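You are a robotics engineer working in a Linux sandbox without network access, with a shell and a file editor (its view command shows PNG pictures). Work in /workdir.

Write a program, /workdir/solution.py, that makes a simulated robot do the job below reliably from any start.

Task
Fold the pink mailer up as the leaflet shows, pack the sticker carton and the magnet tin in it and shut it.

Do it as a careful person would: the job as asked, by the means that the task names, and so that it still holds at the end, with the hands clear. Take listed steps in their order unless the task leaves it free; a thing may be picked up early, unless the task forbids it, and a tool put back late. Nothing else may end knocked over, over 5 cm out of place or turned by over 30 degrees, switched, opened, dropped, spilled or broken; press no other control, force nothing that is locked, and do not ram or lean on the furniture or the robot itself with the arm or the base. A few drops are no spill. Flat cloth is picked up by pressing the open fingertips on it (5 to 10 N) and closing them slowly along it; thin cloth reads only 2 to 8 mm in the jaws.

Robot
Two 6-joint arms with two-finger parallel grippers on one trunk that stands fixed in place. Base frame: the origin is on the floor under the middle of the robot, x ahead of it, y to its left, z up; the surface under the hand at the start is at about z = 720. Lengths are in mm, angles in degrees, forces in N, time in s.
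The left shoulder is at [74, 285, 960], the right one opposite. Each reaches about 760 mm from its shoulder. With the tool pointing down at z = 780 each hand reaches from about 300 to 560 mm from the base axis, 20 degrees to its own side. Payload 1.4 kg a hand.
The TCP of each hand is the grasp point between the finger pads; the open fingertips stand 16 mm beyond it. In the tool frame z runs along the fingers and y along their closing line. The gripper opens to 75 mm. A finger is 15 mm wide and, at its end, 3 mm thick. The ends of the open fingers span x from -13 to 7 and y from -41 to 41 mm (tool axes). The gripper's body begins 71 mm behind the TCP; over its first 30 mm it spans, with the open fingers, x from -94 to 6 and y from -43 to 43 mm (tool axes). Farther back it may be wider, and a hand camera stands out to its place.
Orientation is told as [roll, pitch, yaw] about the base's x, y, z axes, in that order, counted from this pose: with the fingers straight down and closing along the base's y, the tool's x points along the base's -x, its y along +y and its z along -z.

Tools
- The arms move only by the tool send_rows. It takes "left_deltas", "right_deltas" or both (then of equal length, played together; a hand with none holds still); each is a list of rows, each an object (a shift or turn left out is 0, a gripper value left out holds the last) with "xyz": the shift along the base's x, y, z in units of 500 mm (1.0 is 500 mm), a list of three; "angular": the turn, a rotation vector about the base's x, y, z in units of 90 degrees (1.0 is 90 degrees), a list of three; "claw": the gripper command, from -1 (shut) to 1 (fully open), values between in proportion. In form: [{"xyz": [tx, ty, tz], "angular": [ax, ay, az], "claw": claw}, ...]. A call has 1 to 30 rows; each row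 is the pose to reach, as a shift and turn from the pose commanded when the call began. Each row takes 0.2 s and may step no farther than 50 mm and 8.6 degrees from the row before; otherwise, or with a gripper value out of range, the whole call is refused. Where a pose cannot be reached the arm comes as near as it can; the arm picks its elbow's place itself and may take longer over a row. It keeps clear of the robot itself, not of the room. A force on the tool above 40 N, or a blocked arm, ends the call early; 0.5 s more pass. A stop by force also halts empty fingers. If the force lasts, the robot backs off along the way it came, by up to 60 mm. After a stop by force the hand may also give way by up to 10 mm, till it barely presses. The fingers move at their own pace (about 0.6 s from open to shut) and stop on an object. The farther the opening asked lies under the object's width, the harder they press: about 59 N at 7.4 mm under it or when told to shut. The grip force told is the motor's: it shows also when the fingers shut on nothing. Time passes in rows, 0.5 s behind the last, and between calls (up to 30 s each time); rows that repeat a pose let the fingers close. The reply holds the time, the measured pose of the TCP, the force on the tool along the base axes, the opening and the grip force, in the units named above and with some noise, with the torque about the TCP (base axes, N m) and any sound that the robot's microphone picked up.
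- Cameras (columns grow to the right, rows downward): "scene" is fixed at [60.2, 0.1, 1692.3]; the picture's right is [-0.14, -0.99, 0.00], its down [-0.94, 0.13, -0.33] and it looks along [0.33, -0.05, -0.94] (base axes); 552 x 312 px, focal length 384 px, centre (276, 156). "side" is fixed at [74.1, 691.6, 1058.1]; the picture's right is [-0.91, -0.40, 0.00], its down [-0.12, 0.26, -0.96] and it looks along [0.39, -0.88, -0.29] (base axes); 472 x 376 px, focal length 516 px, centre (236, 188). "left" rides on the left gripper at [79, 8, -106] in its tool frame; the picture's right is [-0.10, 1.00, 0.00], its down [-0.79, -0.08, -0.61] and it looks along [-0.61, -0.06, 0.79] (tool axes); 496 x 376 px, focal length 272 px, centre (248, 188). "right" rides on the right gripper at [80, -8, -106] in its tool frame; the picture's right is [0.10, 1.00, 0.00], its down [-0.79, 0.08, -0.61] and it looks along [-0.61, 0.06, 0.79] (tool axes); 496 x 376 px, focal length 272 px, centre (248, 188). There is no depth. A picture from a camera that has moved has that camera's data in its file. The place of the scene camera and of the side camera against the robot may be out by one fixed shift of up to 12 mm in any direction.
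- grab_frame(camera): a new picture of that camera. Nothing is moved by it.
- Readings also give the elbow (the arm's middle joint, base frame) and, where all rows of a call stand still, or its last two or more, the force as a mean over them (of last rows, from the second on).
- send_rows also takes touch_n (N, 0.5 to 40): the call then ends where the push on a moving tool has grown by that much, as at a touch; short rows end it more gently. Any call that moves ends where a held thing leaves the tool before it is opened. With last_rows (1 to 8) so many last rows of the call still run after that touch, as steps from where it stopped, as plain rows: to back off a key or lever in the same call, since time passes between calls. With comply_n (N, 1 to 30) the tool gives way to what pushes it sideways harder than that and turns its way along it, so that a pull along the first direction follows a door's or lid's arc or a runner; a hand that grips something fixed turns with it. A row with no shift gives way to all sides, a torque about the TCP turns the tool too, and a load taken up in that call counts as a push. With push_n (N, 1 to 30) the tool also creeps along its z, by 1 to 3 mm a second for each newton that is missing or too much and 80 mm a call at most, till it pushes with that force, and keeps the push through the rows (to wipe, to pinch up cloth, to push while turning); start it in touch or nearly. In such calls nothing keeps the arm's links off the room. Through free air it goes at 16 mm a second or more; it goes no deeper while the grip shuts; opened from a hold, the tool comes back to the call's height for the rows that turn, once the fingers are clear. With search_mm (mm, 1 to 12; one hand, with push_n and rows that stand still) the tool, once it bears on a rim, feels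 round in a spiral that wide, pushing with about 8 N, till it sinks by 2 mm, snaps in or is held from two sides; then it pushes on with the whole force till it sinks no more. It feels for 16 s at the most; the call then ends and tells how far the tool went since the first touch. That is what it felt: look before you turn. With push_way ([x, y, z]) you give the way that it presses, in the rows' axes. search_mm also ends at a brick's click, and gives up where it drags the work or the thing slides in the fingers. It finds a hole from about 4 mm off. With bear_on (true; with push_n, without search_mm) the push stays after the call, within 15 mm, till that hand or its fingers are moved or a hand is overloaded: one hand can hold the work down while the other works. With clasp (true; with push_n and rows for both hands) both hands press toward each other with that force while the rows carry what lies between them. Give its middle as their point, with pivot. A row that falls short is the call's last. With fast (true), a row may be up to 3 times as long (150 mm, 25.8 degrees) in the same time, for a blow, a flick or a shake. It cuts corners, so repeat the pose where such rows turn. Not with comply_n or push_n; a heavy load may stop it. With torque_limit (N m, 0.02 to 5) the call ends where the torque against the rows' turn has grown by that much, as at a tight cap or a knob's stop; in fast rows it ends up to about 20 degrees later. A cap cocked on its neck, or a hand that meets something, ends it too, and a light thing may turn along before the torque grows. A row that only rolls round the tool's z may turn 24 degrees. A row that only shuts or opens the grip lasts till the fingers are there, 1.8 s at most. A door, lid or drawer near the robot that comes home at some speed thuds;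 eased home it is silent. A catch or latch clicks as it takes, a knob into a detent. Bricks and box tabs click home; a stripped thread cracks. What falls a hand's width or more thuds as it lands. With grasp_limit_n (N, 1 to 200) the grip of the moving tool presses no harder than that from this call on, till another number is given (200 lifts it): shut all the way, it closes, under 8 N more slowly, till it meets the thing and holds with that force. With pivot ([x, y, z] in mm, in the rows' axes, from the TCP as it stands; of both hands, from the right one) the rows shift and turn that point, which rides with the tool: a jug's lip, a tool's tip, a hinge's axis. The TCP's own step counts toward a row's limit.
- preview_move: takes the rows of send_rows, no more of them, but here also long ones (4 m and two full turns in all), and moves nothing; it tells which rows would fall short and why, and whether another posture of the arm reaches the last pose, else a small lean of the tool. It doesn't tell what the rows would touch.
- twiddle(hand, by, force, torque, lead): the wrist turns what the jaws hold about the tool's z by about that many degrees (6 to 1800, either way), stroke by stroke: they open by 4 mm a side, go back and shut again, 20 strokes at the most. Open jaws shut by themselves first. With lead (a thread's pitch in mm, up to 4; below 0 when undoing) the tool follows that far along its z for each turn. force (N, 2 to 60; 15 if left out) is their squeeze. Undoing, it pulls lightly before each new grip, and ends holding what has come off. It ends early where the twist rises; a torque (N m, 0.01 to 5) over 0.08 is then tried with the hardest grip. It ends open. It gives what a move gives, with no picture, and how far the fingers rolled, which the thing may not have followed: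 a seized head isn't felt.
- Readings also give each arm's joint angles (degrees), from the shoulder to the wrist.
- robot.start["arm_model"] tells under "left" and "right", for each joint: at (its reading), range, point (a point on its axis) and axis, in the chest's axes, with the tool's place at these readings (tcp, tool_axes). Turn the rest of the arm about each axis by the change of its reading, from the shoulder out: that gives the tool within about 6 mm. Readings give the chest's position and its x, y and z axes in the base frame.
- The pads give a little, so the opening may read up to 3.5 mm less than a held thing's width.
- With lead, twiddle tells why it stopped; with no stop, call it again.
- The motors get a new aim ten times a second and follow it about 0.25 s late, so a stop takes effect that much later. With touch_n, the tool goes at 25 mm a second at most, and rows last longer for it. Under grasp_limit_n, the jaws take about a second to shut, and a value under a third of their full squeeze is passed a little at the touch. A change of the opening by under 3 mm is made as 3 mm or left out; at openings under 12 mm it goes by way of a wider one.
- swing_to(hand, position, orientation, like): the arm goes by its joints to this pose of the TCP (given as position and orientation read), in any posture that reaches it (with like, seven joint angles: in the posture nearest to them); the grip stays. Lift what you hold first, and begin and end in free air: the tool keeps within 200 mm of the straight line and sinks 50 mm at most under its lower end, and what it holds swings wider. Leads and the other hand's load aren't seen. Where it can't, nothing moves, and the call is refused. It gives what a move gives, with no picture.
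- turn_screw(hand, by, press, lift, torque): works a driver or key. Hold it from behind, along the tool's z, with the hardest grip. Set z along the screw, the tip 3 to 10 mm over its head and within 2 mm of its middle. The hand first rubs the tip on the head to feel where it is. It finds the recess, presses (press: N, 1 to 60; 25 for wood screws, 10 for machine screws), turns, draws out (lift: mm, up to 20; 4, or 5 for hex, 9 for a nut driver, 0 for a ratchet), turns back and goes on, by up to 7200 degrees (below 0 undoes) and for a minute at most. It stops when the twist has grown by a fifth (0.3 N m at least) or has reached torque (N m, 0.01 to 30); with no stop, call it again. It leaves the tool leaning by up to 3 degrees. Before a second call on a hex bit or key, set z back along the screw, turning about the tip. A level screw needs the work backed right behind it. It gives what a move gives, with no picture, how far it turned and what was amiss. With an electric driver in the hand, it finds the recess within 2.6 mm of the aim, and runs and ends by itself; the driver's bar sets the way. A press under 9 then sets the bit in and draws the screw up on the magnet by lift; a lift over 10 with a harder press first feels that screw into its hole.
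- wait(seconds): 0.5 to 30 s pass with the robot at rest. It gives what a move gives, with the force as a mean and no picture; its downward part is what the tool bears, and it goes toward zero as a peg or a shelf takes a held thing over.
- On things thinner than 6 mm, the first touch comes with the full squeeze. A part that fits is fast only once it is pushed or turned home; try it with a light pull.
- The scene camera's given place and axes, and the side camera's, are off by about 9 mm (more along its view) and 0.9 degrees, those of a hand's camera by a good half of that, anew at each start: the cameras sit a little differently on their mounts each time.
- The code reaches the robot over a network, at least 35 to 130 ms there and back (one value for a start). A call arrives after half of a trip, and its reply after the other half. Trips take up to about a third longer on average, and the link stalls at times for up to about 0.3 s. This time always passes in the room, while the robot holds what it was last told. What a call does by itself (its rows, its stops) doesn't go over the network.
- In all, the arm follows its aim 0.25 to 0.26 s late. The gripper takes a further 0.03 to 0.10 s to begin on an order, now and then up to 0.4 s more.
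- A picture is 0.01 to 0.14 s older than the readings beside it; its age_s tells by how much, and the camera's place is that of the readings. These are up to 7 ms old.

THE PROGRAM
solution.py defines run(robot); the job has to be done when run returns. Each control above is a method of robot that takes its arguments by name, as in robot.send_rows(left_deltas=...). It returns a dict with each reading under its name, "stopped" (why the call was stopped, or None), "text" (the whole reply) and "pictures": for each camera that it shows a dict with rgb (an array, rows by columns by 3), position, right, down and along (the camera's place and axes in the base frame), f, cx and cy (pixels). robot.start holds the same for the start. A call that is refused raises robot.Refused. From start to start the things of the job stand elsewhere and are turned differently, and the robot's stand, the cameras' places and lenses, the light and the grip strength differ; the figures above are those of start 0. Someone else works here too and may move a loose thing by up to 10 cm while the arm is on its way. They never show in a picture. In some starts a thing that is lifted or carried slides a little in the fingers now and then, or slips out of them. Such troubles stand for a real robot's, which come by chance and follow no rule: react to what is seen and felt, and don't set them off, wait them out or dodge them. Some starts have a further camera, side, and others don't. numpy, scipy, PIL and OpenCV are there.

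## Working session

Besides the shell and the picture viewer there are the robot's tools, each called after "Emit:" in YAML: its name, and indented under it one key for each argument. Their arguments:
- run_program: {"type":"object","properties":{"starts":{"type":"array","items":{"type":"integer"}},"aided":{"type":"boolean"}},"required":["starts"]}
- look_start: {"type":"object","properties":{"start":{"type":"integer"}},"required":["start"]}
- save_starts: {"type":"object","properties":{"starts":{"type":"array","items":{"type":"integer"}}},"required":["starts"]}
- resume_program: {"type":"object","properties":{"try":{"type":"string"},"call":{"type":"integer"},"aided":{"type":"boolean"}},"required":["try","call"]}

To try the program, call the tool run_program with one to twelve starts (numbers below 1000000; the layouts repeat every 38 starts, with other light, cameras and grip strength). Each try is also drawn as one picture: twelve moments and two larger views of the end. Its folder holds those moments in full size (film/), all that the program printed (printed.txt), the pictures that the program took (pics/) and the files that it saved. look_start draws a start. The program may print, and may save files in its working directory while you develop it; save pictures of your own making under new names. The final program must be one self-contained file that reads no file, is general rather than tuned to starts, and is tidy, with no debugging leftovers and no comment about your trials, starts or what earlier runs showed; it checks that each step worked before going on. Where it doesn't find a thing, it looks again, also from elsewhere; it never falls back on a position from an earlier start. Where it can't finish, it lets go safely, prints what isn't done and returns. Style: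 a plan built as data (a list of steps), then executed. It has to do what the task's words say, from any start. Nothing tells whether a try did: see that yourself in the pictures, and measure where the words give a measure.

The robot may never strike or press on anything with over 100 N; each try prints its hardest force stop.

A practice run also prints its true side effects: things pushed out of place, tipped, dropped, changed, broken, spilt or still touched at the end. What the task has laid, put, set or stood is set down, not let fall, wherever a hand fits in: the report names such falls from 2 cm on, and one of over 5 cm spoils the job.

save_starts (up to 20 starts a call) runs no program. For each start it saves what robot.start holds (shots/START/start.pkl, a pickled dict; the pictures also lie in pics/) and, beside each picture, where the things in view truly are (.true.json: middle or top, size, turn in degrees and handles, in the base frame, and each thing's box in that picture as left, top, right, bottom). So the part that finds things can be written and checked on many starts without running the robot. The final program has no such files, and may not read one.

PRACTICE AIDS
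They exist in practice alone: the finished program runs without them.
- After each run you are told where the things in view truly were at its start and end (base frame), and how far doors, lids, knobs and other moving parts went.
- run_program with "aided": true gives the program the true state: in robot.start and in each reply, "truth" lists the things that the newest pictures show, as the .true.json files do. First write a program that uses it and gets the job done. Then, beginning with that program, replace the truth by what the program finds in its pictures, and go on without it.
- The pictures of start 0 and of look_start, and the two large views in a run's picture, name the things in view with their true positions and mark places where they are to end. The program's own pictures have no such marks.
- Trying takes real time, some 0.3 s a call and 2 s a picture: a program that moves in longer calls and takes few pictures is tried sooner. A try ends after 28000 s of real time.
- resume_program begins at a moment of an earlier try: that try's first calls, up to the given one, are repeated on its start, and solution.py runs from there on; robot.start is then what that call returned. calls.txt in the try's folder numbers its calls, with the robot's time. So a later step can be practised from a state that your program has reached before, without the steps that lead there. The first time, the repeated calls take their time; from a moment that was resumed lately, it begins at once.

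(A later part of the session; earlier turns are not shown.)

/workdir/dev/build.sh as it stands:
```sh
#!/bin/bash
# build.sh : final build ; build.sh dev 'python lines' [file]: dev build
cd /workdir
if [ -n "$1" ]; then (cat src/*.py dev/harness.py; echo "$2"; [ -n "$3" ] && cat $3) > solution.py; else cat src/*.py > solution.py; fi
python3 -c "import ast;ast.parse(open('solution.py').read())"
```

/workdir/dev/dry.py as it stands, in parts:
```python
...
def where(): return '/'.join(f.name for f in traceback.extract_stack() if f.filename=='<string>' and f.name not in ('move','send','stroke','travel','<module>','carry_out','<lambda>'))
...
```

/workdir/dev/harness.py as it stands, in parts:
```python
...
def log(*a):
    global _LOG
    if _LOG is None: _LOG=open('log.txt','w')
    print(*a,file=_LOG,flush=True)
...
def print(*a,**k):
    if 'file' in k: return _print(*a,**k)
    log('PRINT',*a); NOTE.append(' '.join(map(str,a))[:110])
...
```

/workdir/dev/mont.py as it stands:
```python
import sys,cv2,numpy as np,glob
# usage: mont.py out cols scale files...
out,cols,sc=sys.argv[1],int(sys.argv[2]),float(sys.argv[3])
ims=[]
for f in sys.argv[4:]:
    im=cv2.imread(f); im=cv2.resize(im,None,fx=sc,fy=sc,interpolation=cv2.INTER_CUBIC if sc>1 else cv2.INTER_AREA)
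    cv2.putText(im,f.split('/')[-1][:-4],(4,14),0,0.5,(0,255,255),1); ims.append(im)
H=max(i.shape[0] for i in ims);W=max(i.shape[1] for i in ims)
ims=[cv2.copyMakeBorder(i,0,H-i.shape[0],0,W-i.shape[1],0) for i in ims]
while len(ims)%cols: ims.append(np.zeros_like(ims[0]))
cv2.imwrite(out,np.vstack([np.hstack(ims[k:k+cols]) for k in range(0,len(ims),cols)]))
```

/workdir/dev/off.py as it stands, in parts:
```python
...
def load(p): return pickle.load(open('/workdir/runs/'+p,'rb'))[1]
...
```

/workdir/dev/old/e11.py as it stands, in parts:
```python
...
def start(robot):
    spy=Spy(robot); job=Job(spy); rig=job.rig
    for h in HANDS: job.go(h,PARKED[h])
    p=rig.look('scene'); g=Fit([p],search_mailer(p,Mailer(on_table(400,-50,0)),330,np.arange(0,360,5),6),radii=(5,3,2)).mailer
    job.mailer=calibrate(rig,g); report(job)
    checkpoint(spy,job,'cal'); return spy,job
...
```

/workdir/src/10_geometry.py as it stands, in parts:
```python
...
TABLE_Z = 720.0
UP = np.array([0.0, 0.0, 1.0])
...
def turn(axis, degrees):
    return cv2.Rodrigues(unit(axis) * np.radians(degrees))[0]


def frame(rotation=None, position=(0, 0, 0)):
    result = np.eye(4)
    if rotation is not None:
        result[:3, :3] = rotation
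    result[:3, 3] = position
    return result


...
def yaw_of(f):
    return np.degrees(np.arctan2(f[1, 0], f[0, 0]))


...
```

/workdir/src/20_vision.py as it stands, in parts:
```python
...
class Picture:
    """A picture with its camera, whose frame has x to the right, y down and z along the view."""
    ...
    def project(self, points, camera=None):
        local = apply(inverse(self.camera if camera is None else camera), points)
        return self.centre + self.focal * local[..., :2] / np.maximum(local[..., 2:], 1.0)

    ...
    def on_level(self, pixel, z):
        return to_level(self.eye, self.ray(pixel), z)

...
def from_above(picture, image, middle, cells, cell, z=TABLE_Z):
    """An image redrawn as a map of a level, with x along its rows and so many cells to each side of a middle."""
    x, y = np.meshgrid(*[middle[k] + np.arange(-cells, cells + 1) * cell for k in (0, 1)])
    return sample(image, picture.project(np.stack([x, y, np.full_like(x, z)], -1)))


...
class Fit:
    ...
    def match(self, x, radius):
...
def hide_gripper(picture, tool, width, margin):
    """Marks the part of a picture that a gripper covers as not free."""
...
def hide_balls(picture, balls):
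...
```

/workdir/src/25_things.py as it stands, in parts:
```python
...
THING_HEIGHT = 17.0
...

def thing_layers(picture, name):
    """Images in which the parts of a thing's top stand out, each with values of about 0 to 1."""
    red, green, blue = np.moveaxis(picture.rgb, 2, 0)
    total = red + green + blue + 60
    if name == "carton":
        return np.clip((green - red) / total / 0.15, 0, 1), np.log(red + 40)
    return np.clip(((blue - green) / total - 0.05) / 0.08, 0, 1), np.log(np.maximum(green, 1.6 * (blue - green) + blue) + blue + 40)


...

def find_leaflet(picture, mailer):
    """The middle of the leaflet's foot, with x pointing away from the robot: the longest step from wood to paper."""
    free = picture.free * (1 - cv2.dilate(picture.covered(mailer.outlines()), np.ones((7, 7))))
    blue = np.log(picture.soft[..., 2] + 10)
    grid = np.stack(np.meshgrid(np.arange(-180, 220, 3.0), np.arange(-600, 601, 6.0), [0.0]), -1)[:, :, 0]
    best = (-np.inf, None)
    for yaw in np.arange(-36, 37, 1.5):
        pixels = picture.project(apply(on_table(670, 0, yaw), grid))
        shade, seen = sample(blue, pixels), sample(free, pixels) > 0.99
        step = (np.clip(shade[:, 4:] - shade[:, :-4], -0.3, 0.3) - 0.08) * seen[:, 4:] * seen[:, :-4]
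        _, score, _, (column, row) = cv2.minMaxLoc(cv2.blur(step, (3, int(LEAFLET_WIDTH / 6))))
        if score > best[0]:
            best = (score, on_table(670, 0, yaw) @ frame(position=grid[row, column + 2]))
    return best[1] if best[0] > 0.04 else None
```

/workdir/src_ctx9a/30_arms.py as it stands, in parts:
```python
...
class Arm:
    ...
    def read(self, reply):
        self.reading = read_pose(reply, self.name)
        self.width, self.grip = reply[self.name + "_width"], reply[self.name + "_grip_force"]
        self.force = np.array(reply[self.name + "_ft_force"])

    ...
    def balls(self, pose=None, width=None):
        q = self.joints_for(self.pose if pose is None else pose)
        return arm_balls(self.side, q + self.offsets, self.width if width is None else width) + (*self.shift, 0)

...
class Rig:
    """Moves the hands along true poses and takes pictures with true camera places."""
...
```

Emit:
run_program:
  starts: [19,1,10]
  aided: true

```text
start 19: the program ran to its end; ended at 1275 s after 878 calls; force stops 1, the hardest at 40 N; side effects: none; picture: runs/065_start19/film.png
truly, at the start (base frame, mm): pink mailer middle [436.0, -38.0, 721.0], turned -84.0 degrees; sticker carton middle [576.0, 327.0, 728.0], turned -65.0 degrees; pink mailer inside top [440.0, -37.0, 723.0], turned -84.0 degrees; magnet tin middle [585.0, -243.0, 728.0], turned -157.0 degrees; pink mailer left front ear middle [339.0, 67.0, 721.0], turned to -0.0 degrees (shut 90.0, open 0.0); pink mailer left inner wall middle [415.0, 149.0, 721.0], turned to 0.0 degrees (shut 90.0, open 0.0); pink mailer left wall top middle [418.0, 117.0, 721.0], turned to 0.0 degrees (shut 90.0, open 0.0); pink mailer left outer wall middle [422.0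, 85.0, 721.0], turned to -0.0 degrees (shut 90.0, open 0.0); pink mailer front wall middle [351.0, -47.0, 721.0], turned to -0.0 degrees (shut 90.0, open 0.0); pink mailer left back ear middle [507.0, 86.0, 721.0], turned to 0.0 degrees (shut 90.0, open 0.0); pink mailer back wall middle [521.0, -28.0, 721.0], turned to -0.0 degrees (shut 90.0, open 0.0); pink mailer left lid wing middle [594.0, 85.0, 721.0], turned to 0.0 degrees (shut 90.0, open 0.0); pink mailer right front ear middle [365.0, -161.0, 721.0], turned to 0.0 degrees (shut 90.0, open 0.0); pink mailer right outer wall middle [450.0, -160.0, 721.0], turned to -0.0 degrees (shut 90.0, open 0.0); pink mailer right inner wall middle [457.0, -225.0, 721.0], turned to 0.0 degrees (shut 90.0, open 0.0); pink mailer lid middle [605.0, -19.0, 721.0], turned to 0.0 degrees (shut 90.0, open 0.0)
truly, at the end (base frame, mm): pink mailer middle [429.0, 9.0, 721.0], turned -98.0 degrees; sticker carton middle [445.0, 45.0, 731.0], turned -8.0 degrees; pink mailer inside top [433.0, 9.0, 723.0], turned -98.0 degrees; magnet tin middle [435.0, -384.0, 728.0], turned -157.0 degrees; pink mailer left wall top middle [441.0, 99.0, 781.0], turned to 82.6 degrees (shut 90.0, open 0.0); pink mailer left front ear middle [410.0, 103.0, 749.0], turned to 89.5 degrees (shut 90.0, open 0.0); pink mailer right wall top middle [417.0, -80.0, 781.0], turned to 90.1 degrees (shut 90.0, open 0.0); pink mailer left outer wall middle [442.0, 102.0, 751.0], turned to 89.6 degrees (shut 90.0, open 0.0); pink mailer right lid wing middle [484.0, -80.0, 839.0], turned to 92.5 degrees (shut 90.0, open 0.0); pink mailer left inner wall middle [441.0, 95.0, 752.0], turned to 96.7 degrees (shut 90.0, open 0.0); pink mailer right front ear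 middle [386.0, -76.0, 749.0], turned to 89.5 degrees (shut 90.0, open 0.0); pink mailer left lid wing middle [507.0, 87.0, 839.0], turned to 77.0 degrees (shut 90.0, open 0.0); pink mailer right outer wall middle [417.0, -83.0, 751.0], turned to 89.5 degrees (shut 90.0, open 0.0); pink mailer right inner wall middle [418.0, -76.0, 751.0], turned to 89.2 degrees (shut 90.0, open 0.0); pink mailer right back ear middle [448.0, -84.0, 750.0], turned to 89.5 degrees (shut 90.0, open 0.0); pink mailer left back ear middle [472.0, 95.0, 750.0], turned to 89.5 degrees (shut 90.0, open 0.0)
truly, parts that move: pink mailer left front ear turns from 90 (shut) to 0 (open) degrees: -0 at the start, -78.9 to 172 on the way, 89.5 at the end; pink mailer left inner wall turns from 90 (shut) to 0 (open) degrees: 0 at the start, 0 to 110.2 on the way, 96.7 at the end; pink mailer left wall top turns from 90 (shut) to 0 (open) degrees: 0 at the start, 0 to 98.1 on the way, 82.6 at the end; pink mailer left outer wall turns from 90 (shut) to 0 (open) degrees: -0 at the start, -0.3 to 90.4 on the way, 89.6 at the end; pink mailer front wall turns from 90 (shut) to 0 (open) degrees: -0 at the start, -0 to 161.3 on the way, 90.6 at the end; pink mailer left back ear turns from 90 (shut) to 0 (open) degrees: 0 at the start, -74.3 to 156.3 on the way, 89.5 at the end; pink mailer back wall turns from 90 (shut) to 0 (open) degrees: -0 at the start, -0 to 160.1 on the way, 90.3 at the end; pink mailer left lid wing turns from 90 (shut) to 0 (open) degrees: 0 at the start, -0.3 to 172 on the way, 77 at the end
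3@78 raise the front wall: ok x3 Trying to raise the front wall: the right hand cannot reach; Trying to raise the front wall: the right hand cannot reach
4@205 raise the back wall: ok x1 cheat lbe=0[-37] rbe=0[-37]
5@280 fold the right ears in: ok x2 
7@363 fold and lock the right side: ok x1 cheat ri=84[99] rt=161[80]
8@429 fold and lock the left side: ok x2 Trying to fold and lock the left side: the left hand was stopped; cheat li=7[109] lt=8[70] lo=0[90] lbe=64[90]; cheat li=11[109]; cheat li=10[108] lt=9[70]; cheat li=9[108]; cheat li=-2[103] lt=185[76]
9@594 fold the left wing: ok x2 
12@760 pack the carton: FAILED x4 
end 12 (429,11,-98) err(-0,2,0) front=90 back=90 lid=-30 tuck=58 lo=90 lt=90[83] li=90[97] lfe=90 lbe=90 lw=76 ro=90 rt=90 ri=90 rfe=90 rbe=90 rw=93 real 1699s

start 1: the program ran to its end; ended at 566 s after 450 calls; force stops 1, the hardest at 40 N; side effects: none; picture: runs/065_start1/film.png
truly, at the start (base frame, mm): pink mailer middle [293.0, -98.0, 721.0], turned -81.0 degrees; sticker carton middle [384.0, 206.0, 728.0], turned -19.0 degrees; pink mailer inside top [297.0, -97.0, 723.0], turned -81.0 degrees; magnet tin middle [385.0, -393.0, 728.0], turned 109.0 degrees; pink mailer left wall top middle [268.0, 56.0, 721.0], turned to 0.0 degrees (shut 90.0, open 0.0); pink mailer left outer wall middle [273.0, 23.0, 721.0], turned to -0.0 degrees (shut 90.0, open 0.0); pink mailer left inner wall middle [263.0, 88.0, 721.0], turned to 0.0 degrees (shut 90.0, open 0.0); pink mailer left back ear middle [358.0, 29.0, 721.0], turned to 0.0 degrees (shut 90.0, open 0.0); pink mailer left front ear middle [191.0, 2.0, 721.0], turned to -0.0 degrees (shut 90.0, open 0.0); pink mailer left lid wing middle [446.0, 32.0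, 721.0], turned to 0.0 degrees (shut 90.0, open 0.0); pink mailer back wall middle [378.0, -84.0, 721.0], turned to -0.0 degrees (shut 90.0, open 0.0); pink mailer front wall middle [209.0, -112.0, 721.0], turned to 0.0 degrees (shut 90.0, open 0.0); pink mailer right wall top middle [318.0, -252.0, 721.0], turned to 0.0 degrees (shut 90.0, open 0.0); pink mailer right inner wall middle [323.0, -284.0, 721.0], turned to 0.0 degrees (shut 90.0, open 0.0); pink mailer right outer wall middle [313.0, -219.0, 721.0], turned to -0.0 degrees (shut 90.0, open 0.0); pink mailer right front ear middle [228.0, -225.0, 721.0], turned to -0.0 degrees (shut 90.0, open 0.0)
truly, at the end (base frame, mm): pink mailer middle [377.0, -26.0, 722.0], turned 0.0 degrees; sticker carton middle [428.0, 384.0, 728.0], turned 3.0 degrees; pink mailer inside top [377.0, -22.0, 723.0], turned 0.0 degrees; magnet tin middle [385.0, -393.0, 728.0], turned 109.0 degrees; pink mailer tuck flap middle [377.0, 225.0, 722.0], turned to 0.0 degrees (shut 90.0, open 0.0); pink mailer left lid wing middle [273.0, 145.0, 722.0], turned to 0.1 degrees (shut 90.0, open 0.0); pink mailer lid middle [377.0, 144.0, 721.0], turned to 0.0 degrees (shut 90.0, open 0.0); pink mailer left front ear middle [262.0, -111.0, 722.0], turned to 0.1 degrees (shut 90.0, open 0.0); pink mailer front wall middle [377.0, -112.0, 722.0], turned to 0.0 degrees (shut 90.0, open 0.0); pink mailer right lid wing middle [481.0, 145.0, 722.0], turned to 0.0 degrees (shut 90.0, open 0.0); pink mailer left back ear middle [262.0, 58.0, 722.0], turned to 0.0 degrees (shut 90.0, open 0.0); pink mailer back wall middle [377.0, 60.0, 722.0], turned to -0.0 degrees (shut 90.0, open 0.0); pink mailer right front ear middle [492.0, -111.0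, 722.0], turned to 0.1 degrees (shut 90.0, open 0.0); pink mailer left outer wall middle [254.0, -26.0, 722.0], turned to 0.0 degrees (shut 90.0, open 0.0); pink mailer left wall top middle [221.0, -26.0, 722.0], turned to -0.0 degrees (shut 90.0, open 0.0); pink mailer left inner wall middle [189.0, -26.0, 722.0], turned to 0.0 degrees (shut 90.0, open 0.0)
truly, parts that move: pink mailer left wall top turns from 90 (shut) to 0 (open) degrees: 0 at the start, 0 to 0 on the way, -0 at the end; pink mailer left outer wall turns from 90 (shut) to 0 (open) degrees: -0 at the start, -0 to -0 on the way, 0 at the end; pink mailer left inner wall turns from 90 (shut) to 0 (open) degrees: 0 at the start, 0 to 0 on the way, 0 at the end; pink mailer left back ear turns from 90 (shut) to 0 (open) degrees: 0 at the start, 0 to 0 on the way, 0 at the end; pink mailer left front ear turns from 90 (shut) to 0 (open) degrees: -0 at the start, -0 to 0.1 on the way, 0.1 at the end; pink mailer left lid wing turns from 90 (shut) to 0 (open) degrees: 0 at the start, 0 to 0.1 on the way, 0.1 at the end; pink mailer back wall turns from 90 (shut) to 0 (open) degrees: -0 at the start, -0 to -0 on the way, -0 at the end; pink mailer front wall turns from 90 (shut) to 0 (open) degrees: 0 at the start, -0.2 to 0 on the way, 0 at the end
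3@54 raise the front wall: FAILED x4 Trying to raise the front wall: the right hand cannot reach; Trying to raise the front wall: the blank does not follow the fingers; Trying to raise the front wall: the blank does not follow the fingers; Trying to raise the front wall: the blank does not follow the fingers
end 3 (377,-30,0) err(0,-4,0)  real 544s

start 10: the program ran to its end; ended at 153 s after 127 calls; force stops 0; side effects: none; picture: runs/065_start10/film.png
truly, at the start (base frame, mm): pink mailer middle [448.0, -149.0, 721.0], turned -99.0 degrees; sticker carton middle [526.0, 188.0, 728.0], turned -135.0 degrees; pink mailer inside top [452.0, -150.0, 723.0], turned -99.0 degrees; magnet tin middle [517.0, -401.0, 728.0], turned 94.0 degrees; pink mailer right inner wall middle [419.0, -335.0, 721.0], turned to 0.0 degrees (shut 90.0, open 0.0); pink mailer right front ear middle [346.0, -249.0, 721.0], turned to -0.0 degrees (shut 90.0, open 0.0); pink mailer right wall top middle [424.0, -303.0, 721.0], turned to 0.0 degrees (shut 90.0, open 0.0); pink mailer right outer wall middle [429.0, -271.0, 721.0], turned to -0.0 degrees (shut 90.0, open 0.0)
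truly, at the end (base frame, mm): pink mailer middle [448.0, -149.0, 721.0], turned -99.0 degrees; sticker carton middle [535.0, 182.0, 728.0], turned -132.0 degrees; pink mailer inside top [452.0, -150.0, 723.0], turned -99.0 degrees; magnet tin middle [517.0, -401.0, 728.0], turned 94.0 degrees; pink mailer right inner wall middle [419.0, -335.0, 721.0], turned to 0.0 degrees (shut 90.0, open 0.0); pink mailer right front ear middle [346.0, -249.0, 721.0], turned to -0.0 degrees (shut 90.0, open 0.0); pink mailer right wall top middle [424.0, -303.0, 721.0], turned to 0.0 degrees (shut 90.0, open 0.0); pink mailer right outer wall middle [429.0, -271.0, 721.0], turned to -0.0 degrees (shut 90.0, open 0.0); pink mailer right back ear middle [514.0, -276.0, 721.0], turned to 0.0 degrees (shut 90.0, open 0.0); pink mailer front wall middle [363.0, -136.0, 721.0], turned to 0.0 degrees (shut 90.0, open 0.0); pink mailer back wall middle [533.0, -162.0, 721.0], turned to -0.0 degrees (shut 90.0, open 0.0); pink mailer right lid wing middle [601.0, -278.0, 721.0], turned to 0.0 degrees (shut 90.0, open 0.0); pink mailer left front ear middle [382.0, -23.0, 721.0], turned to -0.0 degrees (shut 90.0, open 0.0); pink mailer lid middle [616.0, -175.0, 721.0], turned to -0.0 degrees (shut 90.0, open 0.0)
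truly, parts that move: pink mailer right inner wall turns from 90 (shut) to 0 (open) degrees: 0 at the start, 0 to 0 on the way, 0 at the end; pink mailer right front ear turns from 90 (shut) to 0 (open) degrees: -0 at the start, -0 to -0 on the way, -0 at the end; pink mailer right wall top turns from 90 (shut) to 0 (open) degrees: 0 at the start, 0 to 0 on the way, 0 at the end; pink mailer right outer wall turns from 90 (shut) to 0 (open) degrees: -0 at the start, -0 to -0 on the way, -0 at the end; pink mailer left inner wall turns from 90 (shut) to 0 (open) degrees: 0 at the start, 0 to 0 on the way, 0 at the end; pink mailer right back ear turns from 90 (shut) to 0 (open) degrees: 0 at the start, 0 to 0 on the way, 0 at the end; pink mailer front wall turns from 90 (shut) to 0 (open) degrees: 0 at the start, 0 to 0 on the way, 0 at the end; pink mailer back wall turns from 90 (shut) to 0 (open) degrees: -0 at the start, -0 to -0 on the way, -0 at the end
1@29 put the carton out of the way: FAILED x4 Trying to put the carton out of the way: the fingers do not get round the carton; Trying to put the carton out of the way: the carton is not firmly in the fingers; Trying to put the carton out of the way: the carton is not firmly in the fingers; Trying to put the carton out of the way: the fingers d
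end 1 (447,-152,-99) err(-1,-3,-0)  real 109s
```

```bash
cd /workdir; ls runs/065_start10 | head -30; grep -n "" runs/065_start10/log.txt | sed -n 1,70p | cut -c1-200
```

```text
calls.txt
ck_0001.pkl
ck_0029.pkl
ck_0052.pkl
ck_0077.pkl
ck_0100.pkl
film
film.png
log.txt
pics
printed.txt
solution.py
1:== checkpoint 1 step 0 find the blank and the leaflet t=1.1
2:#### find the blank and the leaflet try 1
3:  2 go l(287,381,929.8) w75 F(0,-0,1) | x=448 y=-149 yaw=-99 Cx=526 Cy=188 Cz=728 Tx=517 Ty=-401 Tz=728
4:  5 calibrate l(443,-112,848.0) w75 F(-1,1,3) | 
5:  7 calibrate l(422,-138,848.9) w75 F(-0,0,1) | 
6:  9 calibrate l(415,-150,821.3) w75 F(0,-0,0) | 
7:  11 calibrate l(483,-79,824.3) w75 F(-0,0,1) | 
8:  13 calibrate l(476,-83,850.6) w75 F(-0,0,1) | 
9:  15 calibrate l(294,376,927.4) w75 F(-0,1,1) | 
10:  16 calibrate r(472,-168,851.2) w75 F(-0,0,0) | 
11:  18 calibrate r(506,-196,851.2) w75 F(0,-0,1) | 
12:  20 calibrate r(457,-221,829.7) w75 F(-0,-0,1) | 
13:  22 calibrate r(433,-127,828.5) w75 F(0,-0,-0) | 
14:  24 calibrate r(472,-131,848.5) w75 F(0,-0,-0) | 
15:  26 calibrate r(294,-381,929.4) w75 F(-0,0,-1) | 
16:STEP 0 @1 find the blank and the leaflet: ok x1 (447,-152,-99) err(-1,-3,-0)  
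17:== checkpoint 29 step 1 put the carton out of the way t=41.0
18:#### put the carton out of the way try 1
19:  40 pick_up l(-291,34,29.8) w75 F(-0,0,-1) | 
20:  44 pick_up l(-291,33,14.5) w75 F(0,0,-1) | 
21:PRINT Trying to put the carton out of the way: the fingers do not get round the carton
22:  45 let_go l(-291,33,14.7) w75 F(-0,-0,0) | 
23:  46 let_go l(-291,33,14.5) w75 F(-0,-0,0) | 
24:  47 let_go r(252,-116,210.0) w75 F(-0,-0,-0) | 
25:  48 let_go r(252,-116,210.0) w75 F(-0,-0,-0) | 
26:  49 let_go l(-285,22,77.9) w75 F(-0,-0,2) | 
27:== checkpoint 52 step 1 retry t=64.3
28:#### put the carton out of the way try 2
29:  62 pick_up l(-293,36,32.3) w75 F(0,0,-2) | 
30:  66 pick_up l(-293,35,14.0) w75 F(0,0,-1) | 
31:  69 pick_up l(-294,31,11.4) w0 F(1,1,-6) | Cx=543 Cy=166
32:PRINT Trying to put the carton out of the way: the carton is not firmly in the fingers
33:  70 let_go l(-295,32,13.3) w0 F(0,-0,-0) | 
34:  71 let_go l(-294,32,13.2) w16 F(0,-0,-0) | Cy=168
35:  72 let_go r(253,-117,210.6) w75 F(-0,0,-0) | 
36:  73 let_go r(252,-116,210.7) w75 F(-0,0,-0) | 
37:  74 let_go l(-287,20,74.8) w16 F(0,0,2) | 
38:== checkpoint 77 step 1 retry t=94.3
39:#### put the carton out of the way try 3
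40:  87 pick_up l(-366,7,30.9) w75 F(-0,0,-1) | 
41:  89 pick_up l(-366,7,11.2) w75 F(-0,0,-2) | 
42:  92 pick_up l(-364,17,11.2) w0 F(-1,0,-6) | Cx=535 Cy=182
43:PRINT Trying to put the carton out of the way: the carton is not firmly in the fingers
44:  93 let_go l(-362,18,12.8) w0 F(-0,0,-1) | 
45:  94 let_go l(-364,18,12.0) w16 F(-0,-0,-0) | 
46:  95 let_go r(251,-117,210.4) w75 F(0,0,-0) | 
47:  96 let_go r(251,-117,210.4) w75 F(0,-0,-0) | 
48:  97 let_go l(-355,6,72.3) w16 F(-0,-0,3) | 
49:== checkpoint 100 step 1 retry t=126.8
50:#### put the carton out of the way try 4
51:  110 pick_up l(-341,-17,30.7) w75 F(0,0,-1) | 
52:  114 pick_up l(-341,-17,15.8) w75 F(0,0,-1) | 
53:PRINT Trying to put the carton out of the way: the fingers do not get round the carton
54:  115 let_go l(-341,-17,16.9) w75 F(0,0,-1) | 
55:  116 let_go l(-341,-17,16.9) w75 F(0,0,-1) | 
56:  117 let_go r(250,-117,210.1) w75 F(-0,0,-0) | 
57:  118 let_go r(250,-117,210.1) w75 F(-0,0,-0) | 
58:  119 let_go l(-333,-28,79.9) w75 F(-0,-0,2) | 
59:STEP 1 @29 put the carton out of the way: FAILED x4 (447,-152,-99) err(-1,-3,-0)  Trying to put the carton out of the way: the fingers do not get round the carton; Trying to put the carton out of t
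60:  122 let_go l(-500,-239,212.3) w75 F(0,0,-0) | 
61:  123 let_go l(-500,-239,212.3) w75 F(0,0,-1) | 
62:  124 let_go r(250,-118,209.2) w75 F(0,-0,-0) | 
63:  125 let_go r(250,-118,209.3) w75 F(0,-0,-0) | 
```

```bash
cd /workdir && sed -n 1,90p runs/065_start1/log.txt | cut -c1-170
```

```text
== checkpoint 1 step 0 find the blank and the leaflet t=1.1
#### find the blank and the leaflet try 1
  2 go l(287,381,929.7) w75 F(1,-0,1) | x=293 y=-98 yaw=-81 Cx=384 Cy=206 Cz=728 Tx=385 Ty=-393 Tz=728
  5 calibrate l(311,-68,852.9) w75 F(0,-0,0) | 
  7 calibrate l(291,-97,847.0) w75 F(0,-0,0) | 
  9 calibrate l(335,-16,828.4) w75 F(-0,0,1) | 
  11 calibrate l(356,-66,849.6) w75 F(1,1,1) | 
  13 calibrate l(288,379,929.3) w75 F(0,0,1) | 
  14 calibrate r(307,-108,852.6) w75 F(0,0,-0) | 
  16 calibrate r(351,-127,850.9) w75 F(-0,0,-0) | 
  18 calibrate r(311,-165,831.3) w75 F(0,0,-0) | 
  20 calibrate r(295,-72,848.6) w75 F(0,-0,-0) | 
  22 calibrate r(291,-382,928.2) w75 F(0,1,2) | 
STEP 0 @1 find the blank and the leaflet: ok x1 (292,-102,-81) err(-1,-4,0)  
== checkpoint 25 step 1 put the carton out of the way t=37.9
#### put the carton out of the way try 1
  36 pick_up l(-304,117,30.8) w75 F(0,0,-2) | 
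  40 pick_up l(-304,115,10.8) w75 F(0,0,-1) | 
  42 pick_up l(-305,113,3.4) w47.8 g12 F(0,-0,-0) | 
  43 carry l(-306,111,13.5) w47.8 g11 F(-0,-0,4) | Cx=381 Cy=208 Cz=738
  44 carry l(-462,181,20.2) w47.8 g12 F(-0,0,-1) | Cx=428 Cy=384 Cz=745
  45 settle l(-464,180,18.6) w47.8 g11 F(-0,0,-1) | Cz=743
  46 carry l(-465,181,3.4) w47.8 g12 F(-0,0,-3) | Cz=729
  47 carry l(-465,181,3.5) w58 F(-0,1,-3) | 
  48 carry l(-465,180,86.4) w58 F(0,-0,2) | 
STEP 1 @25 put the carton out of the way: ok x1 (292,-102,-81) err(-1,-4,0)  
== checkpoint 51 step 2 put the tin out of the way t=65.0
#### put the tin out of the way try 1
STEP 2 @51 put the tin out of the way: ok x1 (292,-102,-81) err(-1,-4,0)  
== checkpoint 54 step 3 raise the front wall t=66.3
#### raise the front wall try 1
  57 drag l(-120,90,12.3) w0 F(-0,-0,1) r(146,-43,11.4) w0 F(-0,0,2) | 
  58 drag l(-125,87,-0.1) w0 F(0,0,-11) r(148,-42,2.1) w0 F(-1,0,-11) | 
  59 drag l(-159,59,2.4) w0 F(-1,-2,-9) r(129,31,2.1) w0 F(-2,5,-11) | x=311 y=-80 yaw=-64
   [60] ["left hand out of reach, approached as far as the arm can: row 7 (row 7: the arm would meet the robot's body; short by 4.0 mm and 0.0 degrees)"]
  61 drag l(-168,49,4.4) w0 F(1,-1,-2) r(111,113,2.0) w0 F(-2,5,-6) | x=342 y=-71 yaw=-48
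  62 drag l(-169,37,5.4) w0 F(0,-1,-2) r(111,113,1.7) w0 F(-2,4,-7) | 
  63 drag l(-170,38,48.0) w0 F(-0,-0,2) r(114,104,44.1) w0 F(0,1,4) | x=340
[68] LOOK share 0.87 n 982 0s (342,-76,-48) err(2,-5,0) 
  71 drag l(-80,203,13.6) w0 F(-0,0,-0) r(87,-105,15.3) w0 F(0,0,1) | 
  72 drag l(-87,203,-0.9) w0 F(0,0,-10) r(87,-109,1.8) w0 F(0,1,-9) | 
  73 drag l(-195,145,2.5) w0 F(-1,-3,-10) r(104,-35,2.1) w0 F(1,6,-10) | y=-48 yaw=-21
   [74] ["left hand out of reach, approached as far as the arm can: row 4 (row 4: the arm would meet the robot's body; short by 3.0 mm and 0.0 degrees)"]
  75 drag l(-205,138,4.4) w0 F(1,-1,-3) r(116,6,2.2) w0 F(5,12,18) | x=358 y=-41 yaw=-12
PRINT Trying to raise the front wall: the right hand cannot reach
  76 let_go l(-205,138,4.7) w0 F(0,-0,-1) | 
  77 let_go l(-204,138,5.6) w16 F(0,0,-2) | 
  78 let_go r(106,-33,4.6) w0 F(3,4,19) | x=349 y=-43 yaw=-15
  79 let_go r(102,-33,5.9) w16 F(4,4,19) | 
  80 let_go l(-223,138,71.1) w16 F(0,0,1) | 
  81 let_go r(115,-34,66.5) w16 F(5,6,27) | 
[88] LOOK share 0.82 n 801 1s (348,-49,-15) err(-1,-5,0) 
== checkpoint 89 step 3 retry t=119.7
#### raise the front wall try 2
  92 drag l(-23,196,14.7) w0 F(0,0,-1) r(-23,-122,12.7) w0 F(3,-1,16) | 
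  93 drag l(-28,200,0.3) w0 F(0,-0,-10) r(-26,-129,-0.6) w0 F(3,0,5) | 
  94 drag l(-30,198,1.6) w0 F(-2,0,-8) r(-24,-130,-0.8) w0 F(8,2,9) | 
  95 drag l(-49,203,1.9) w0 F(-3,-1,-10) r(32,-95,0.4) w0 F(11,6,12) | x=366 y=-34 yaw=-6
  96 drag l(-61,204,1.8) w0 F(-3,-2,-12) r(57,-75,0.5) w0 F(10,7,14) | x=382 y=-24 yaw=1
  97 drag l(-64,206,45.3) w0 F(0,-0,1) r(22,-110,43.0) w0 F(7,3,23) | x=379
[102] LOOK share 0.83 n 858 0s (379,-29,0) err(-0,-4,0) 
  105 drag l(0,172,14.4) w0 F(0,0,-1) r(-54,-113,14.4) w0 F(3,-1,14) | 
  106 drag l(-3,177,0.1) w0 F(0,-0,-10) r(-59,-120,-0.2) w0 F(3,-0,3) | 
  107 drag l(-5,174,0.5) w0 F(-1,-2,-11) r(-59,-121,-0.4) w0 F(1,-1,2) | 
  108 drag l(-5,173,0.4) w0 F(-2,-4,-12) r(-59,-119,1.0) w0 F(5,0,6) | 
  109 drag l(-5,171,0.5) w0 F(-3,-6,-13) r(-58,-118,2.0) w0 F(11,2,10) | 
  110 drag l(-6,174,43.5) w0 F(-0,-0,1) r(-104,-140,45.1) w0 F(9,-0,25) | 
[115] LOOK share 0.84 n 866 0s (379,-29,0) err(-0,-4,0) 
  118 drag l(-0,172,13.7) w0 F(0,0,-0) r(-54,-111,14.8) w0 F(3,-1,13) | 
  119 drag l(-3,177,0.3) w0 F(0,-0,-11) r(-59,-117,1.2) w0 F(3,-0,2) | 
  120 drag l(-5,173,0.5) w0 F(-1,-2,-11) r(-59,-118,0.9) w0 F(1,-2,2) | 
  121 drag l(-5,172,0.6) w0 F(-2,-4,-12) r(-58,-117,1.5) w0 F(5,-0,6) | 
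  122 drag l(-5,171,0.7) w0 F(-3,-5,-13) r(-57,-117,2.3) w0 F(10,1,10) | 
  123 drag l(-6,172,42.8) w0 F(-0,-0,2) r(-102,-139,45.2) w0 F(8,-1,24) | 
[128] LOOK share 0.85 n 873 0s (379,-29,0) err(-0,-4,0) 
  131 drag l(1,171,14.7) w0 F(0,0,-1) r(-56,-112,16.2) w0 F(3,-1,13) | 
  132 drag l(-4,177,0.3) w0 F(0,-0,-11) r(-60,-118,0.6) w0 F(3,-0,2) | 
  133 drag l(-5,173,0.3) w0 F(-1,-2,-11) r(-60,-120,0.8) w0 F(1,-1,2) | 
  134 drag l(-6,172,0.6) w0 F(-2,-4,-12) r(-60,-118,1.0) w0 F(5,0,6) | 
  135 drag l(-6,171,0.3) w0 F(-3,-5,-13) r(-58,-117,2.2) w0 F(11,2,10) | 
  136 drag l(-5,173,42.8) w0 F(-0,-0,1) r(-103,-141,44.4) w0 F(9,-0,25) | 
[141] LOOK share 0.85 n 875 0s (378,-29,0) err(-1,-4,0) 
  144 drag l(1,171,13.7) w0 F(-0,0,-0) r(-54,-113,15.9) w0 F(3,-1,13) | 
  145 drag l(-3,177,0.1) w0 F(0,-0,-10) r(-59,-119,0.6) w0 F(3,-0,3) | 
  146 drag l(-5,173,0.4) w0 F(-1,-2,-11) r(-59,-120,0.4) w0 F(1,-2,2) | 
  147 drag l(-5,172,0.4) w0 F(-2,-4,-13) r(-59,-118,1.2) w0 F(5,-0,6) | 
  148 drag l(-5,171,0.3) w0 F(-3,-5,-13) r(-58,-118,2.2) w0 F(11,1,10) | 
  149 drag l(-7,174,43.4) w0 F(-0,-0,1) r(-103,-142,44.1) w0 F(9,-1,25) | 
[154] LOOK share 0.84 n 856 0s (378,-29,0) err(0,-4,0) 
  157 drag l(1,172,14.7) w0 F(0,0,-2) r(-53,-111,12.9) w0 F(3,-1,14) | 
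```

```bash
cd /workdir && ls runs/065_start10/pics | tr '\n' ' ' | cut -c1-1500; echo; sed -n 28,45p runs/065_start10/calls.txt | cut -c1-100
```

```text
000_left.json 000_left.png 000_right.json 000_right.png 000_scene.json 000_scene.png 000_side.json 000_side.png 004_scene.json 004_scene.png 006_left.json 006_left.png 009_left.json 009_left.png 011_left.json 011_left.png 014_left.json 014_left.png 016_left.json 016_left.png 020_right.json 020_right.png 022_right.json 022_right.png 025_right.json 025_right.png 028_right.json 028_right.png 030_right.json 030_right.png 033_scene.json 033_scene.png 034_scene.json 034_scene.png 036_scene.json 036_scene.png 037_scene.json 037_scene.png 040_left.json 040_left.png 042_left.json 042_left.png 045_left.json 045_left.png 063_scene.json 063_scene.png 064_scene.json 064_scene.png 066_left.json 066_left.png 068_left.json 068_left.png 071_left.json 071_left.png 092_scene.json 092_scene.png 093_scene.json 093_scene.png 095_left.json 095_left.png 097_left.json 097_left.png 100_left.json 100_left.png 119_scene.json 119_scene.png 120_scene.json 120_scene.png 122_left.json 122_left.png 124_left.json 124_left.png 126_left.json 126_left.png 

28 39.8 s grab_frame
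29 41.0 s wait
30 41.0 s grab_frame
31 41.2 s grab_frame
32 42.3 s send_rows
33 44.9 s send_rows
34 45.0 s grab_frame
35 46.2 s send_rows
36 46.3 s grab_frame
37 47.7 s send_rows
38 47.8 s grab_frame
39 49.2 s send_rows
40 50.4 s send_rows
41 51.2 s send_rows
42 52.0 s send_rows
43 52.8 s send_rows
44 53.9 s send_rows
45 54.7 s send_rows
```

```bash
cd /workdir && python3 dev/mont.py v/m.png 3 0.8 runs/065_start10/pics/{040,042,045,066,068,071}_left.png; cat runs/065_start10/pics/040_left.json
```

```text
{"position": [440.2, 121.1, 918.9], "right": [-0.5829, 0.8118, -0.0333], "down": [0.5187, 0.4034, 0.7539], "along": [0.6255, 0.4221, -0.6562], "f": 272.2, "cx": 248.0, "cy": 188.0, "age_s": 0.027}
```

View /workdir/v/m.png

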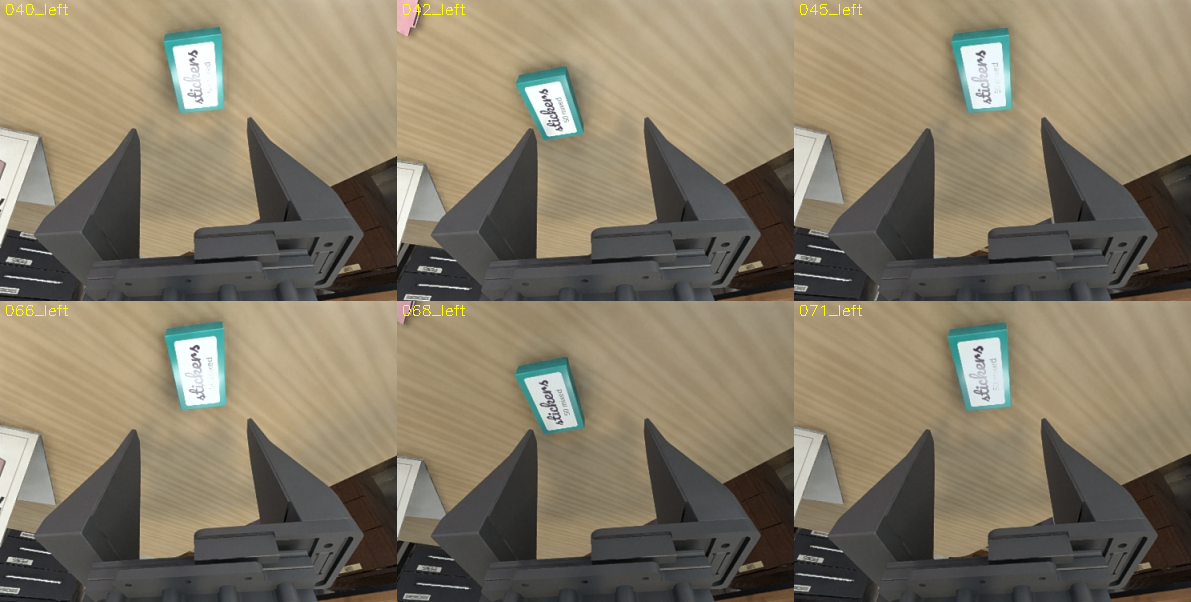

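```bash
cd /workdir && python3 - <<'EOF'
s=open('src/25_things.py').read()
i=s.index('def thing_layers'); j=s.index('def find_leaflet')
s=s[:i]+'''def thing_layers(picture, name, free):
    """Three images: where a thing's own colour shows, how light it is, and where neither wood nor pink shows."""
    red, green, blue = np.log(np.moveaxis(picture.rgb, 2, 0) + 15)
    greener, bluer = (tint - np.median(tint[free]) for tint in (green - red, blue - red))
    foreign = np.clip(np.maximum(greener, bluer - 0.25) / 0.1, 0, 1)
    if name == "carton":
        layers = np.clip((greener - 0.22) / 0.25, 0, 1), red, foreign
    else:
        layers = np.clip((blue - green - 0.2) / 0.2, 0, 1), blue + np.clip(blue - green, 0, 1), foreign
    return [np.where(free, layer, np.median(layer[free])) for layer in layers]


def thing_patterns(name, yaw, cell):
    """What those images are weighted with, round the middle of the thing's top."""
    def zone(least, most):
        inside = np.clip(0.5 + np.minimum(out - least, most - out) / cell, 0, 1)
        return (inside / inside.sum()).astype(np.float32)

    x, y = np.meshgrid(*[np.arange(-int(52 / cell), int(52 / cell) + 1) * cell] * 2)
    if name == "carton":
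        along, across = np.abs(np.tensordot(turn(UP, -yaw)[:2, :2], [x, y], 1))
        out = np.maximum(along - 37.5, across - 24)
        return zone(-5.5, 0) - zone(-30, -7), 0.5 * (zone(-10, -5.5) - zone(-5.5, -1.5)), zone(-30, 0)
    out = np.hypot(x, y) - 27
    return 3 * (zone(-30, -6) - zone(-4, 8)), zone(-5, 0) - zone(0, 5), zone(-30, -1)


def spot_thing(picture, name, middle, reach, level=TABLE_Z):
    """The place of a thing that lies on a level within a reach of a point, and how well it matches, up to about 1."""
    pixels = np.stack(np.meshgrid(*map(np.arange, picture.free.shape[::-1])), -1)
    free = (picture.free > 0) & (picture.on_level(pixels, level)[..., 0] > 170)
    if not free.any():
        return None, 0.0
    layers, yaw = thing_layers(picture, name, free), 90.0
    for cell, spare, turns in ((3.0, int(reach / 3), np.arange(-90, 90, 10)), (1.0, 7, np.arange(-8, 9, 1))):
        maps = [from_above(picture, layer, middle, int(52 / cell) + spare, cell, level + THING_HEIGHT) for layer in layers]
        matches = []
        for angle in yaw + turns if name == "carton" else [0.0]:
            colour, edge, filled = (cv2.matchTemplate(image, pattern, cv2.TM_CCORR)
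                                    for image, pattern in zip(maps, thing_patterns(name, angle, cell)))
            _, score, _, corner = cv2.minMaxLoc(np.minimum(colour, 0.3) + np.minimum(edge, 4 * colour) + 1.5 * (filled - 1))
            matches.append((score, angle, middle[:2] + (np.array(corner) - spare) * cell))
        score, yaw, middle = max(matches, key=lambda match: match[0])
    return frame(turn(UP, yaw), (*middle, level)), score


'''+s[j:]
open('src/25_things.py','w').write(s)
EOF
cat > v/det2.py <<'EOF'
exec(open('/workdir/dev/off.py').read())
import json
res={}
for s in range(38):
    st=pickle.load(open(f'/workdir/shots/{s}/start.pkl','rb'))
    class Rb: start=st
    rig=Rig(Rb)
    for c in ('scene','left','right'):
        T={t['name']:t for t in json.load(open(f'/workdir/shots/{s}/pics/000_{c}.true.json'))['things']}
        p=Picture(st['pictures'][c])
        for a in rig.arms.values():
            if a.name==c: hide_gripper(p,a.pose,a.width,15)
            else: hide_balls(p,a.balls())
        for n,N in (('carton','sticker carton'),('tin','magnet tin')):
            f,sc=spot_thing(p,n,np.array([450.,0]),600); t=T.get(N); ok=False; vis=False
            if t and 'box' in t:
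                l,tp,r,b=t['box']; vis=l>0 and tp>0 and r<p.free.shape[1]-1 and b<p.free.shape[0]-1 and p.free[tp:b,l:r].mean()>.97
                if f is not None: ok=np.linalg.norm(p.project(f[:3,3]+(0,0,8))-((l+r)/2,(tp+b)/2))<0.2*max(r-l,b-tp)
            res.setdefault((n,'scene' if c=='scene' else 'hand','right' if ok and vis else 'right-partly' if ok else 'MISSED' if vis else 'false'),[]).append((round(sc,2),s))
for k,v in sorted(res.items()): v.sort(); print(k,len(v),v[:5] if k[2]!='false' else '',v[-3:])
for f in sorted(glob.glob('/workdir/runs/065_start10/pics/*_left.json'))[6:]:
    d=json.load(open(f)); d['rgb']=cv2.imread(f[:-4]+'png')[:,:,::-1]; p=Picture(d); pl,sc=spot_thing(p,'carton',np.array([526.,188]),120); print(f[-13:-5],pl[:2,3],round(yaw_of(pl)),round(sc,2),end=' | ')
EOF
python3 v/det2.py
```

```text
('carton', 'hand', 'false') 46  [(-0.02, 0), (-0.02, 1), (-0.01, 5)]
('carton', 'hand', 'right') 17 [(0.52, 11), (0.55, 0), (0.56, 2), (0.57, 18), (0.57, 24)] [(0.63, 32), (0.65, 37), (0.68, 9)]
('carton', 'hand', 'right-partly') 13 [(-0.68, 34), (-0.37, 23), (-0.26, 36), (-0.13, 25), (-0.03, 1)] [(0.57, 23), (0.76, 30), (0.79, 27)]
('carton', 'scene', 'MISSED') 1 [(0.15, 34)] [(0.15, 34)]
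('carton', 'scene', 'false') 13  [(0.0, 8), (0.0, 15), (-0.0, 32)]
('carton', 'scene', 'right') 23 [(0.2, 9), (0.42, 4), (0.43, 6), (0.43, 10), (0.43, 25)] [(0.56, 30), (0.62, 27), (0.65, 13)]
('carton', 'scene', 'right-partly') 1 [(0.14, 11)] [(0.14, 11)]
('tin', 'hand', 'false') 50  [(0.03, 32), (0.16, 14), (0.2, 30)]
('tin', 'hand', 'right') 15 [(0.55, 6), (0.55, 21), (0.64, 30), (0.66, 25), (0.68, 35)] [(0.86, 22), (0.87, 32), (0.91, 8)]
('tin', 'hand', 'right-partly') 11 [(-0.32, 12), (-0.26, 3), (-0.15, 24), (0.03, 10), (0.07, 19)] [(0.81, 9), (0.84, 1), (1.12, 21)]
('tin', 'scene', 'false') 7  [(-0.0, 0), (0.0, 31), (0.0, 37)]
('tin', 'scene', 'right') 30 [(0.36, 22), (0.58, 7), (0.65, 15), (0.67, 29), (0.68, 26)] [(0.95, 27), (0.95, 32), (0.98, 5)]
('tin', 'scene', 'right-partly') 1 [(0.16, 8)] [(0.16, 8)]
040_left [533. 179.] 43 0.58 | 042_left [533. 179.] 43 0.68 | 045_left [532. 180.] 43 0.62 | 066_left [533. 179.] 42 0.61 | 068_left [534. 180.] 43 0.66 | 071_left [532. 179.] 43 0.63 | 095_left [548. 159.] 49 0.52 | 097_left [549. 158.] 48 0.58 | 100_left [544. 153.] 49 0.8 | 122_left [541. 173.] 47 0.63 | 124_left [542. 174.] 47 0.66 | 126_left [541. 175.] 47 0.63 | 
```

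```bash
cd /workdir && awk '/#### pack the carton try 1/,/#### pack the carton try 3/' runs/065_start19/log.txt | cut -c1-170; grep STEP runs/065_start19/log.txt | cut -c1-220
```

```text
#### pack the carton try 1
  773 pick_up l(-381,-72,31.1) w75 F(-0,0,-2) | 
  775 pick_up l(-381,-73,9.1) w75 F(-0,0,-1) | 
  777 pick_up l(-381,-75,3.2) w47.4 g7 F(0,-0,-0) | Cy=386
  778 carry l(-379,-78,79.4) w47.4 g7 F(0,-1,3) | Cx=440 Cz=804
  779 carry l(-37,5,89.1) w47.4 g8 F(0,0,0) | x=413 yaw=-106 Cx=429 Cy=34 Cz=813
  780 settle l(-36,7,89.5) w47.4 g7 F(0,0,-0) | Cx=431
  781 carry l(-34,8,7.2) w47.4 g7 F(0,1,-2) | lw=82 y=1 Cx=433 Cy=32 Cz=732
  782 carry l(-34,9,7.0) w57 F(0,0,-1) | x=417 y=3 yaw=-104 Cx=435 Cy=34
  783 carry l(-34,7,88.3) w57 F(-0,-1,2) | lw=80
[789] LOOK share 0.71 n 591 0s (417,5,-104) err(0,2,-0) front=90 back=90 lid=-30 tuck=58 lo=90 lt=90[83] li=90[97] lfe=90 lbe=90 lw=79 ro=90 rt=90 ri=90 rfe=90 rbe=90 rw=
== checkpoint 790 step 12 retry t=1171.8
#### pack the carton try 2
  800 pick_up l(-29,8,33.3) w60 F(-0,0,-1) | 
  802 pick_up l(-29,9,13.2) w60 F(-0,0,-1) | lw=78
  803 settle l(-30,8,7.4) w60 F(-0,0,-1) | x=419
  804 pick_up l(-31,7,7.1) w47.7 g7 F(0,0,-1) | 
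  805 carry l(-33,3,79.3) w47.7 g7 F(-0,-1,2) | Cx=431 Cy=36 Cz=803
  806 carry l(-36,5,84.9) w47.7 g7 F(-0,-0,2) | Cx=434 Cz=809
  807 settle l(-37,4,86.8) w47.7 g8 F(-0,-1,2) | Cy=38 Cz=811
  808 settle l(-36,6,89.9) w47.7 g7 F(-0,-1,2) | Cz=814
  809 carry l(-36,8,12.2) w47.7 g8 F(0,0,-1) | Cx=437 Cz=737
  810 carry l(-35,8,12.3) w57 F(0,0,-1) | x=421 y=5 yaw=-102 Cz=731
  811 carry l(-35,8,95.2) w58 F(-0,-1,2) | 
[817] LOOK share 0.70 n 595 0s (421,7,-103) err(-0,2,-1) front=90 back=90 lid=-29 tuck=58 lo=90 lt=90[83] li=90[97] lfe=90 lbe=90 lw=76 ro=90 rt=90 ri=90 rfe=90 rbe=90 rw
== checkpoint 818 step 12 retry t=1203.4
#### pack the carton try 3
STEP 0 @1 find the blank and the leaflet: ok x1 (435,-38,-83) err(-1,0,1)  
STEP 1 @29 put the carton out of the way: ok x1 (435,-38,-83) err(-1,0,1)  
STEP 2 @56 put the tin out of the way: ok x1 (435,-38,-83) err(-1,0,1)  
STEP 3 @78 raise the front wall: ok x3 (408,-37,-5) err(-0,-1,1) front=93 lfe=-43 rfe=-41 Trying to raise the front wall: the right hand cannot reach; Trying to raise the front wall: the right hand cannot reach
STEP 4 @205 raise the back wall: ok x1 (407,-39,-1) err(-0,-1,0) front=87 back=83 lid=-32 tuck=11 lfe=-41 lbe=-37 rfe=-41 rbe=-37 cheat lbe=0[-37] rbe=0[-37]
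STEP 5 @280 fold the right ears in: ok x2 (407,1,-89) err(0,0,1) front=85 back=81 lid=-35 tuck=11 lfe=-43 lbe=-37 rfe=87 rbe=89 
STEP 6 @338 fold the left ears in: ok x1 (407,2,-89) err(-0,1,1) front=83 back=72 lid=-35 tuck=10 lfe=88 lbe=81 rfe=87 rbe=89 
STEP 7 @363 fold and lock the right side: ok x1 (404,5,-97) err(-0,-0,0) front=88 back=91 lid=-38 tuck=12 lfe=88 lbe=81 ro=90 rt=90 ri=90 rfe=90 rbe=90 cheat ri=84[99] rt=161[80]
STEP 8 @429 fold and lock the left side: ok x2 (406,-4,-90) err(-1,1,-0) front=89 back=90 lid=-38 tuck=13 lo=90 lt=90[83] li=90[97] lfe=90 lbe=90 ro=90 rt=90 ri=90 rfe=90 rbe=90 Trying to fold and lock the left side: the
STEP 9 @594 fold the left wing: ok x2 (408,-1,-75) err(1,-2,1) front=90 back=90 lid=-33 tuck=13 lo=90 lt=90[83] li=90[97] lfe=90 lbe=90 lw=86 ro=90 rt=90 ri=90 rfe=90 rbe=90 
STEP 10 @676 fold the tuck flap: ok x1 (428,37,-102) err(-2,1,-0) front=90 back=91 lid=-28 tuck=66 lo=90 lt=90[83] li=90[97] lfe=90 lbe=90 lw=84 ro=90 rt=90 ri=90 rfe=90 rbe=90 
STEP 11 @714 fold the right wing: ok x1 (410,1,-104) err(0,1,-0) front=90 back=90 lid=-30 tuck=58 lo=90 lt=90[83] li=90[97] lfe=90 lbe=90 lw=85 ro=90 rt=90 ri=90 rfe=90 rbe=90 rw=93 
STEP 12 @760 pack the carton: FAILED x4 (429,11,-98) err(-0,2,0) front=90 back=90 lid=-30 tuck=58 lo=90 lt=90[83] li=90[97] lfe=90 lbe=90 lw=76 ro=90 rt=90 ri=90 rfe=90 rbe=90 rw=93 
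```

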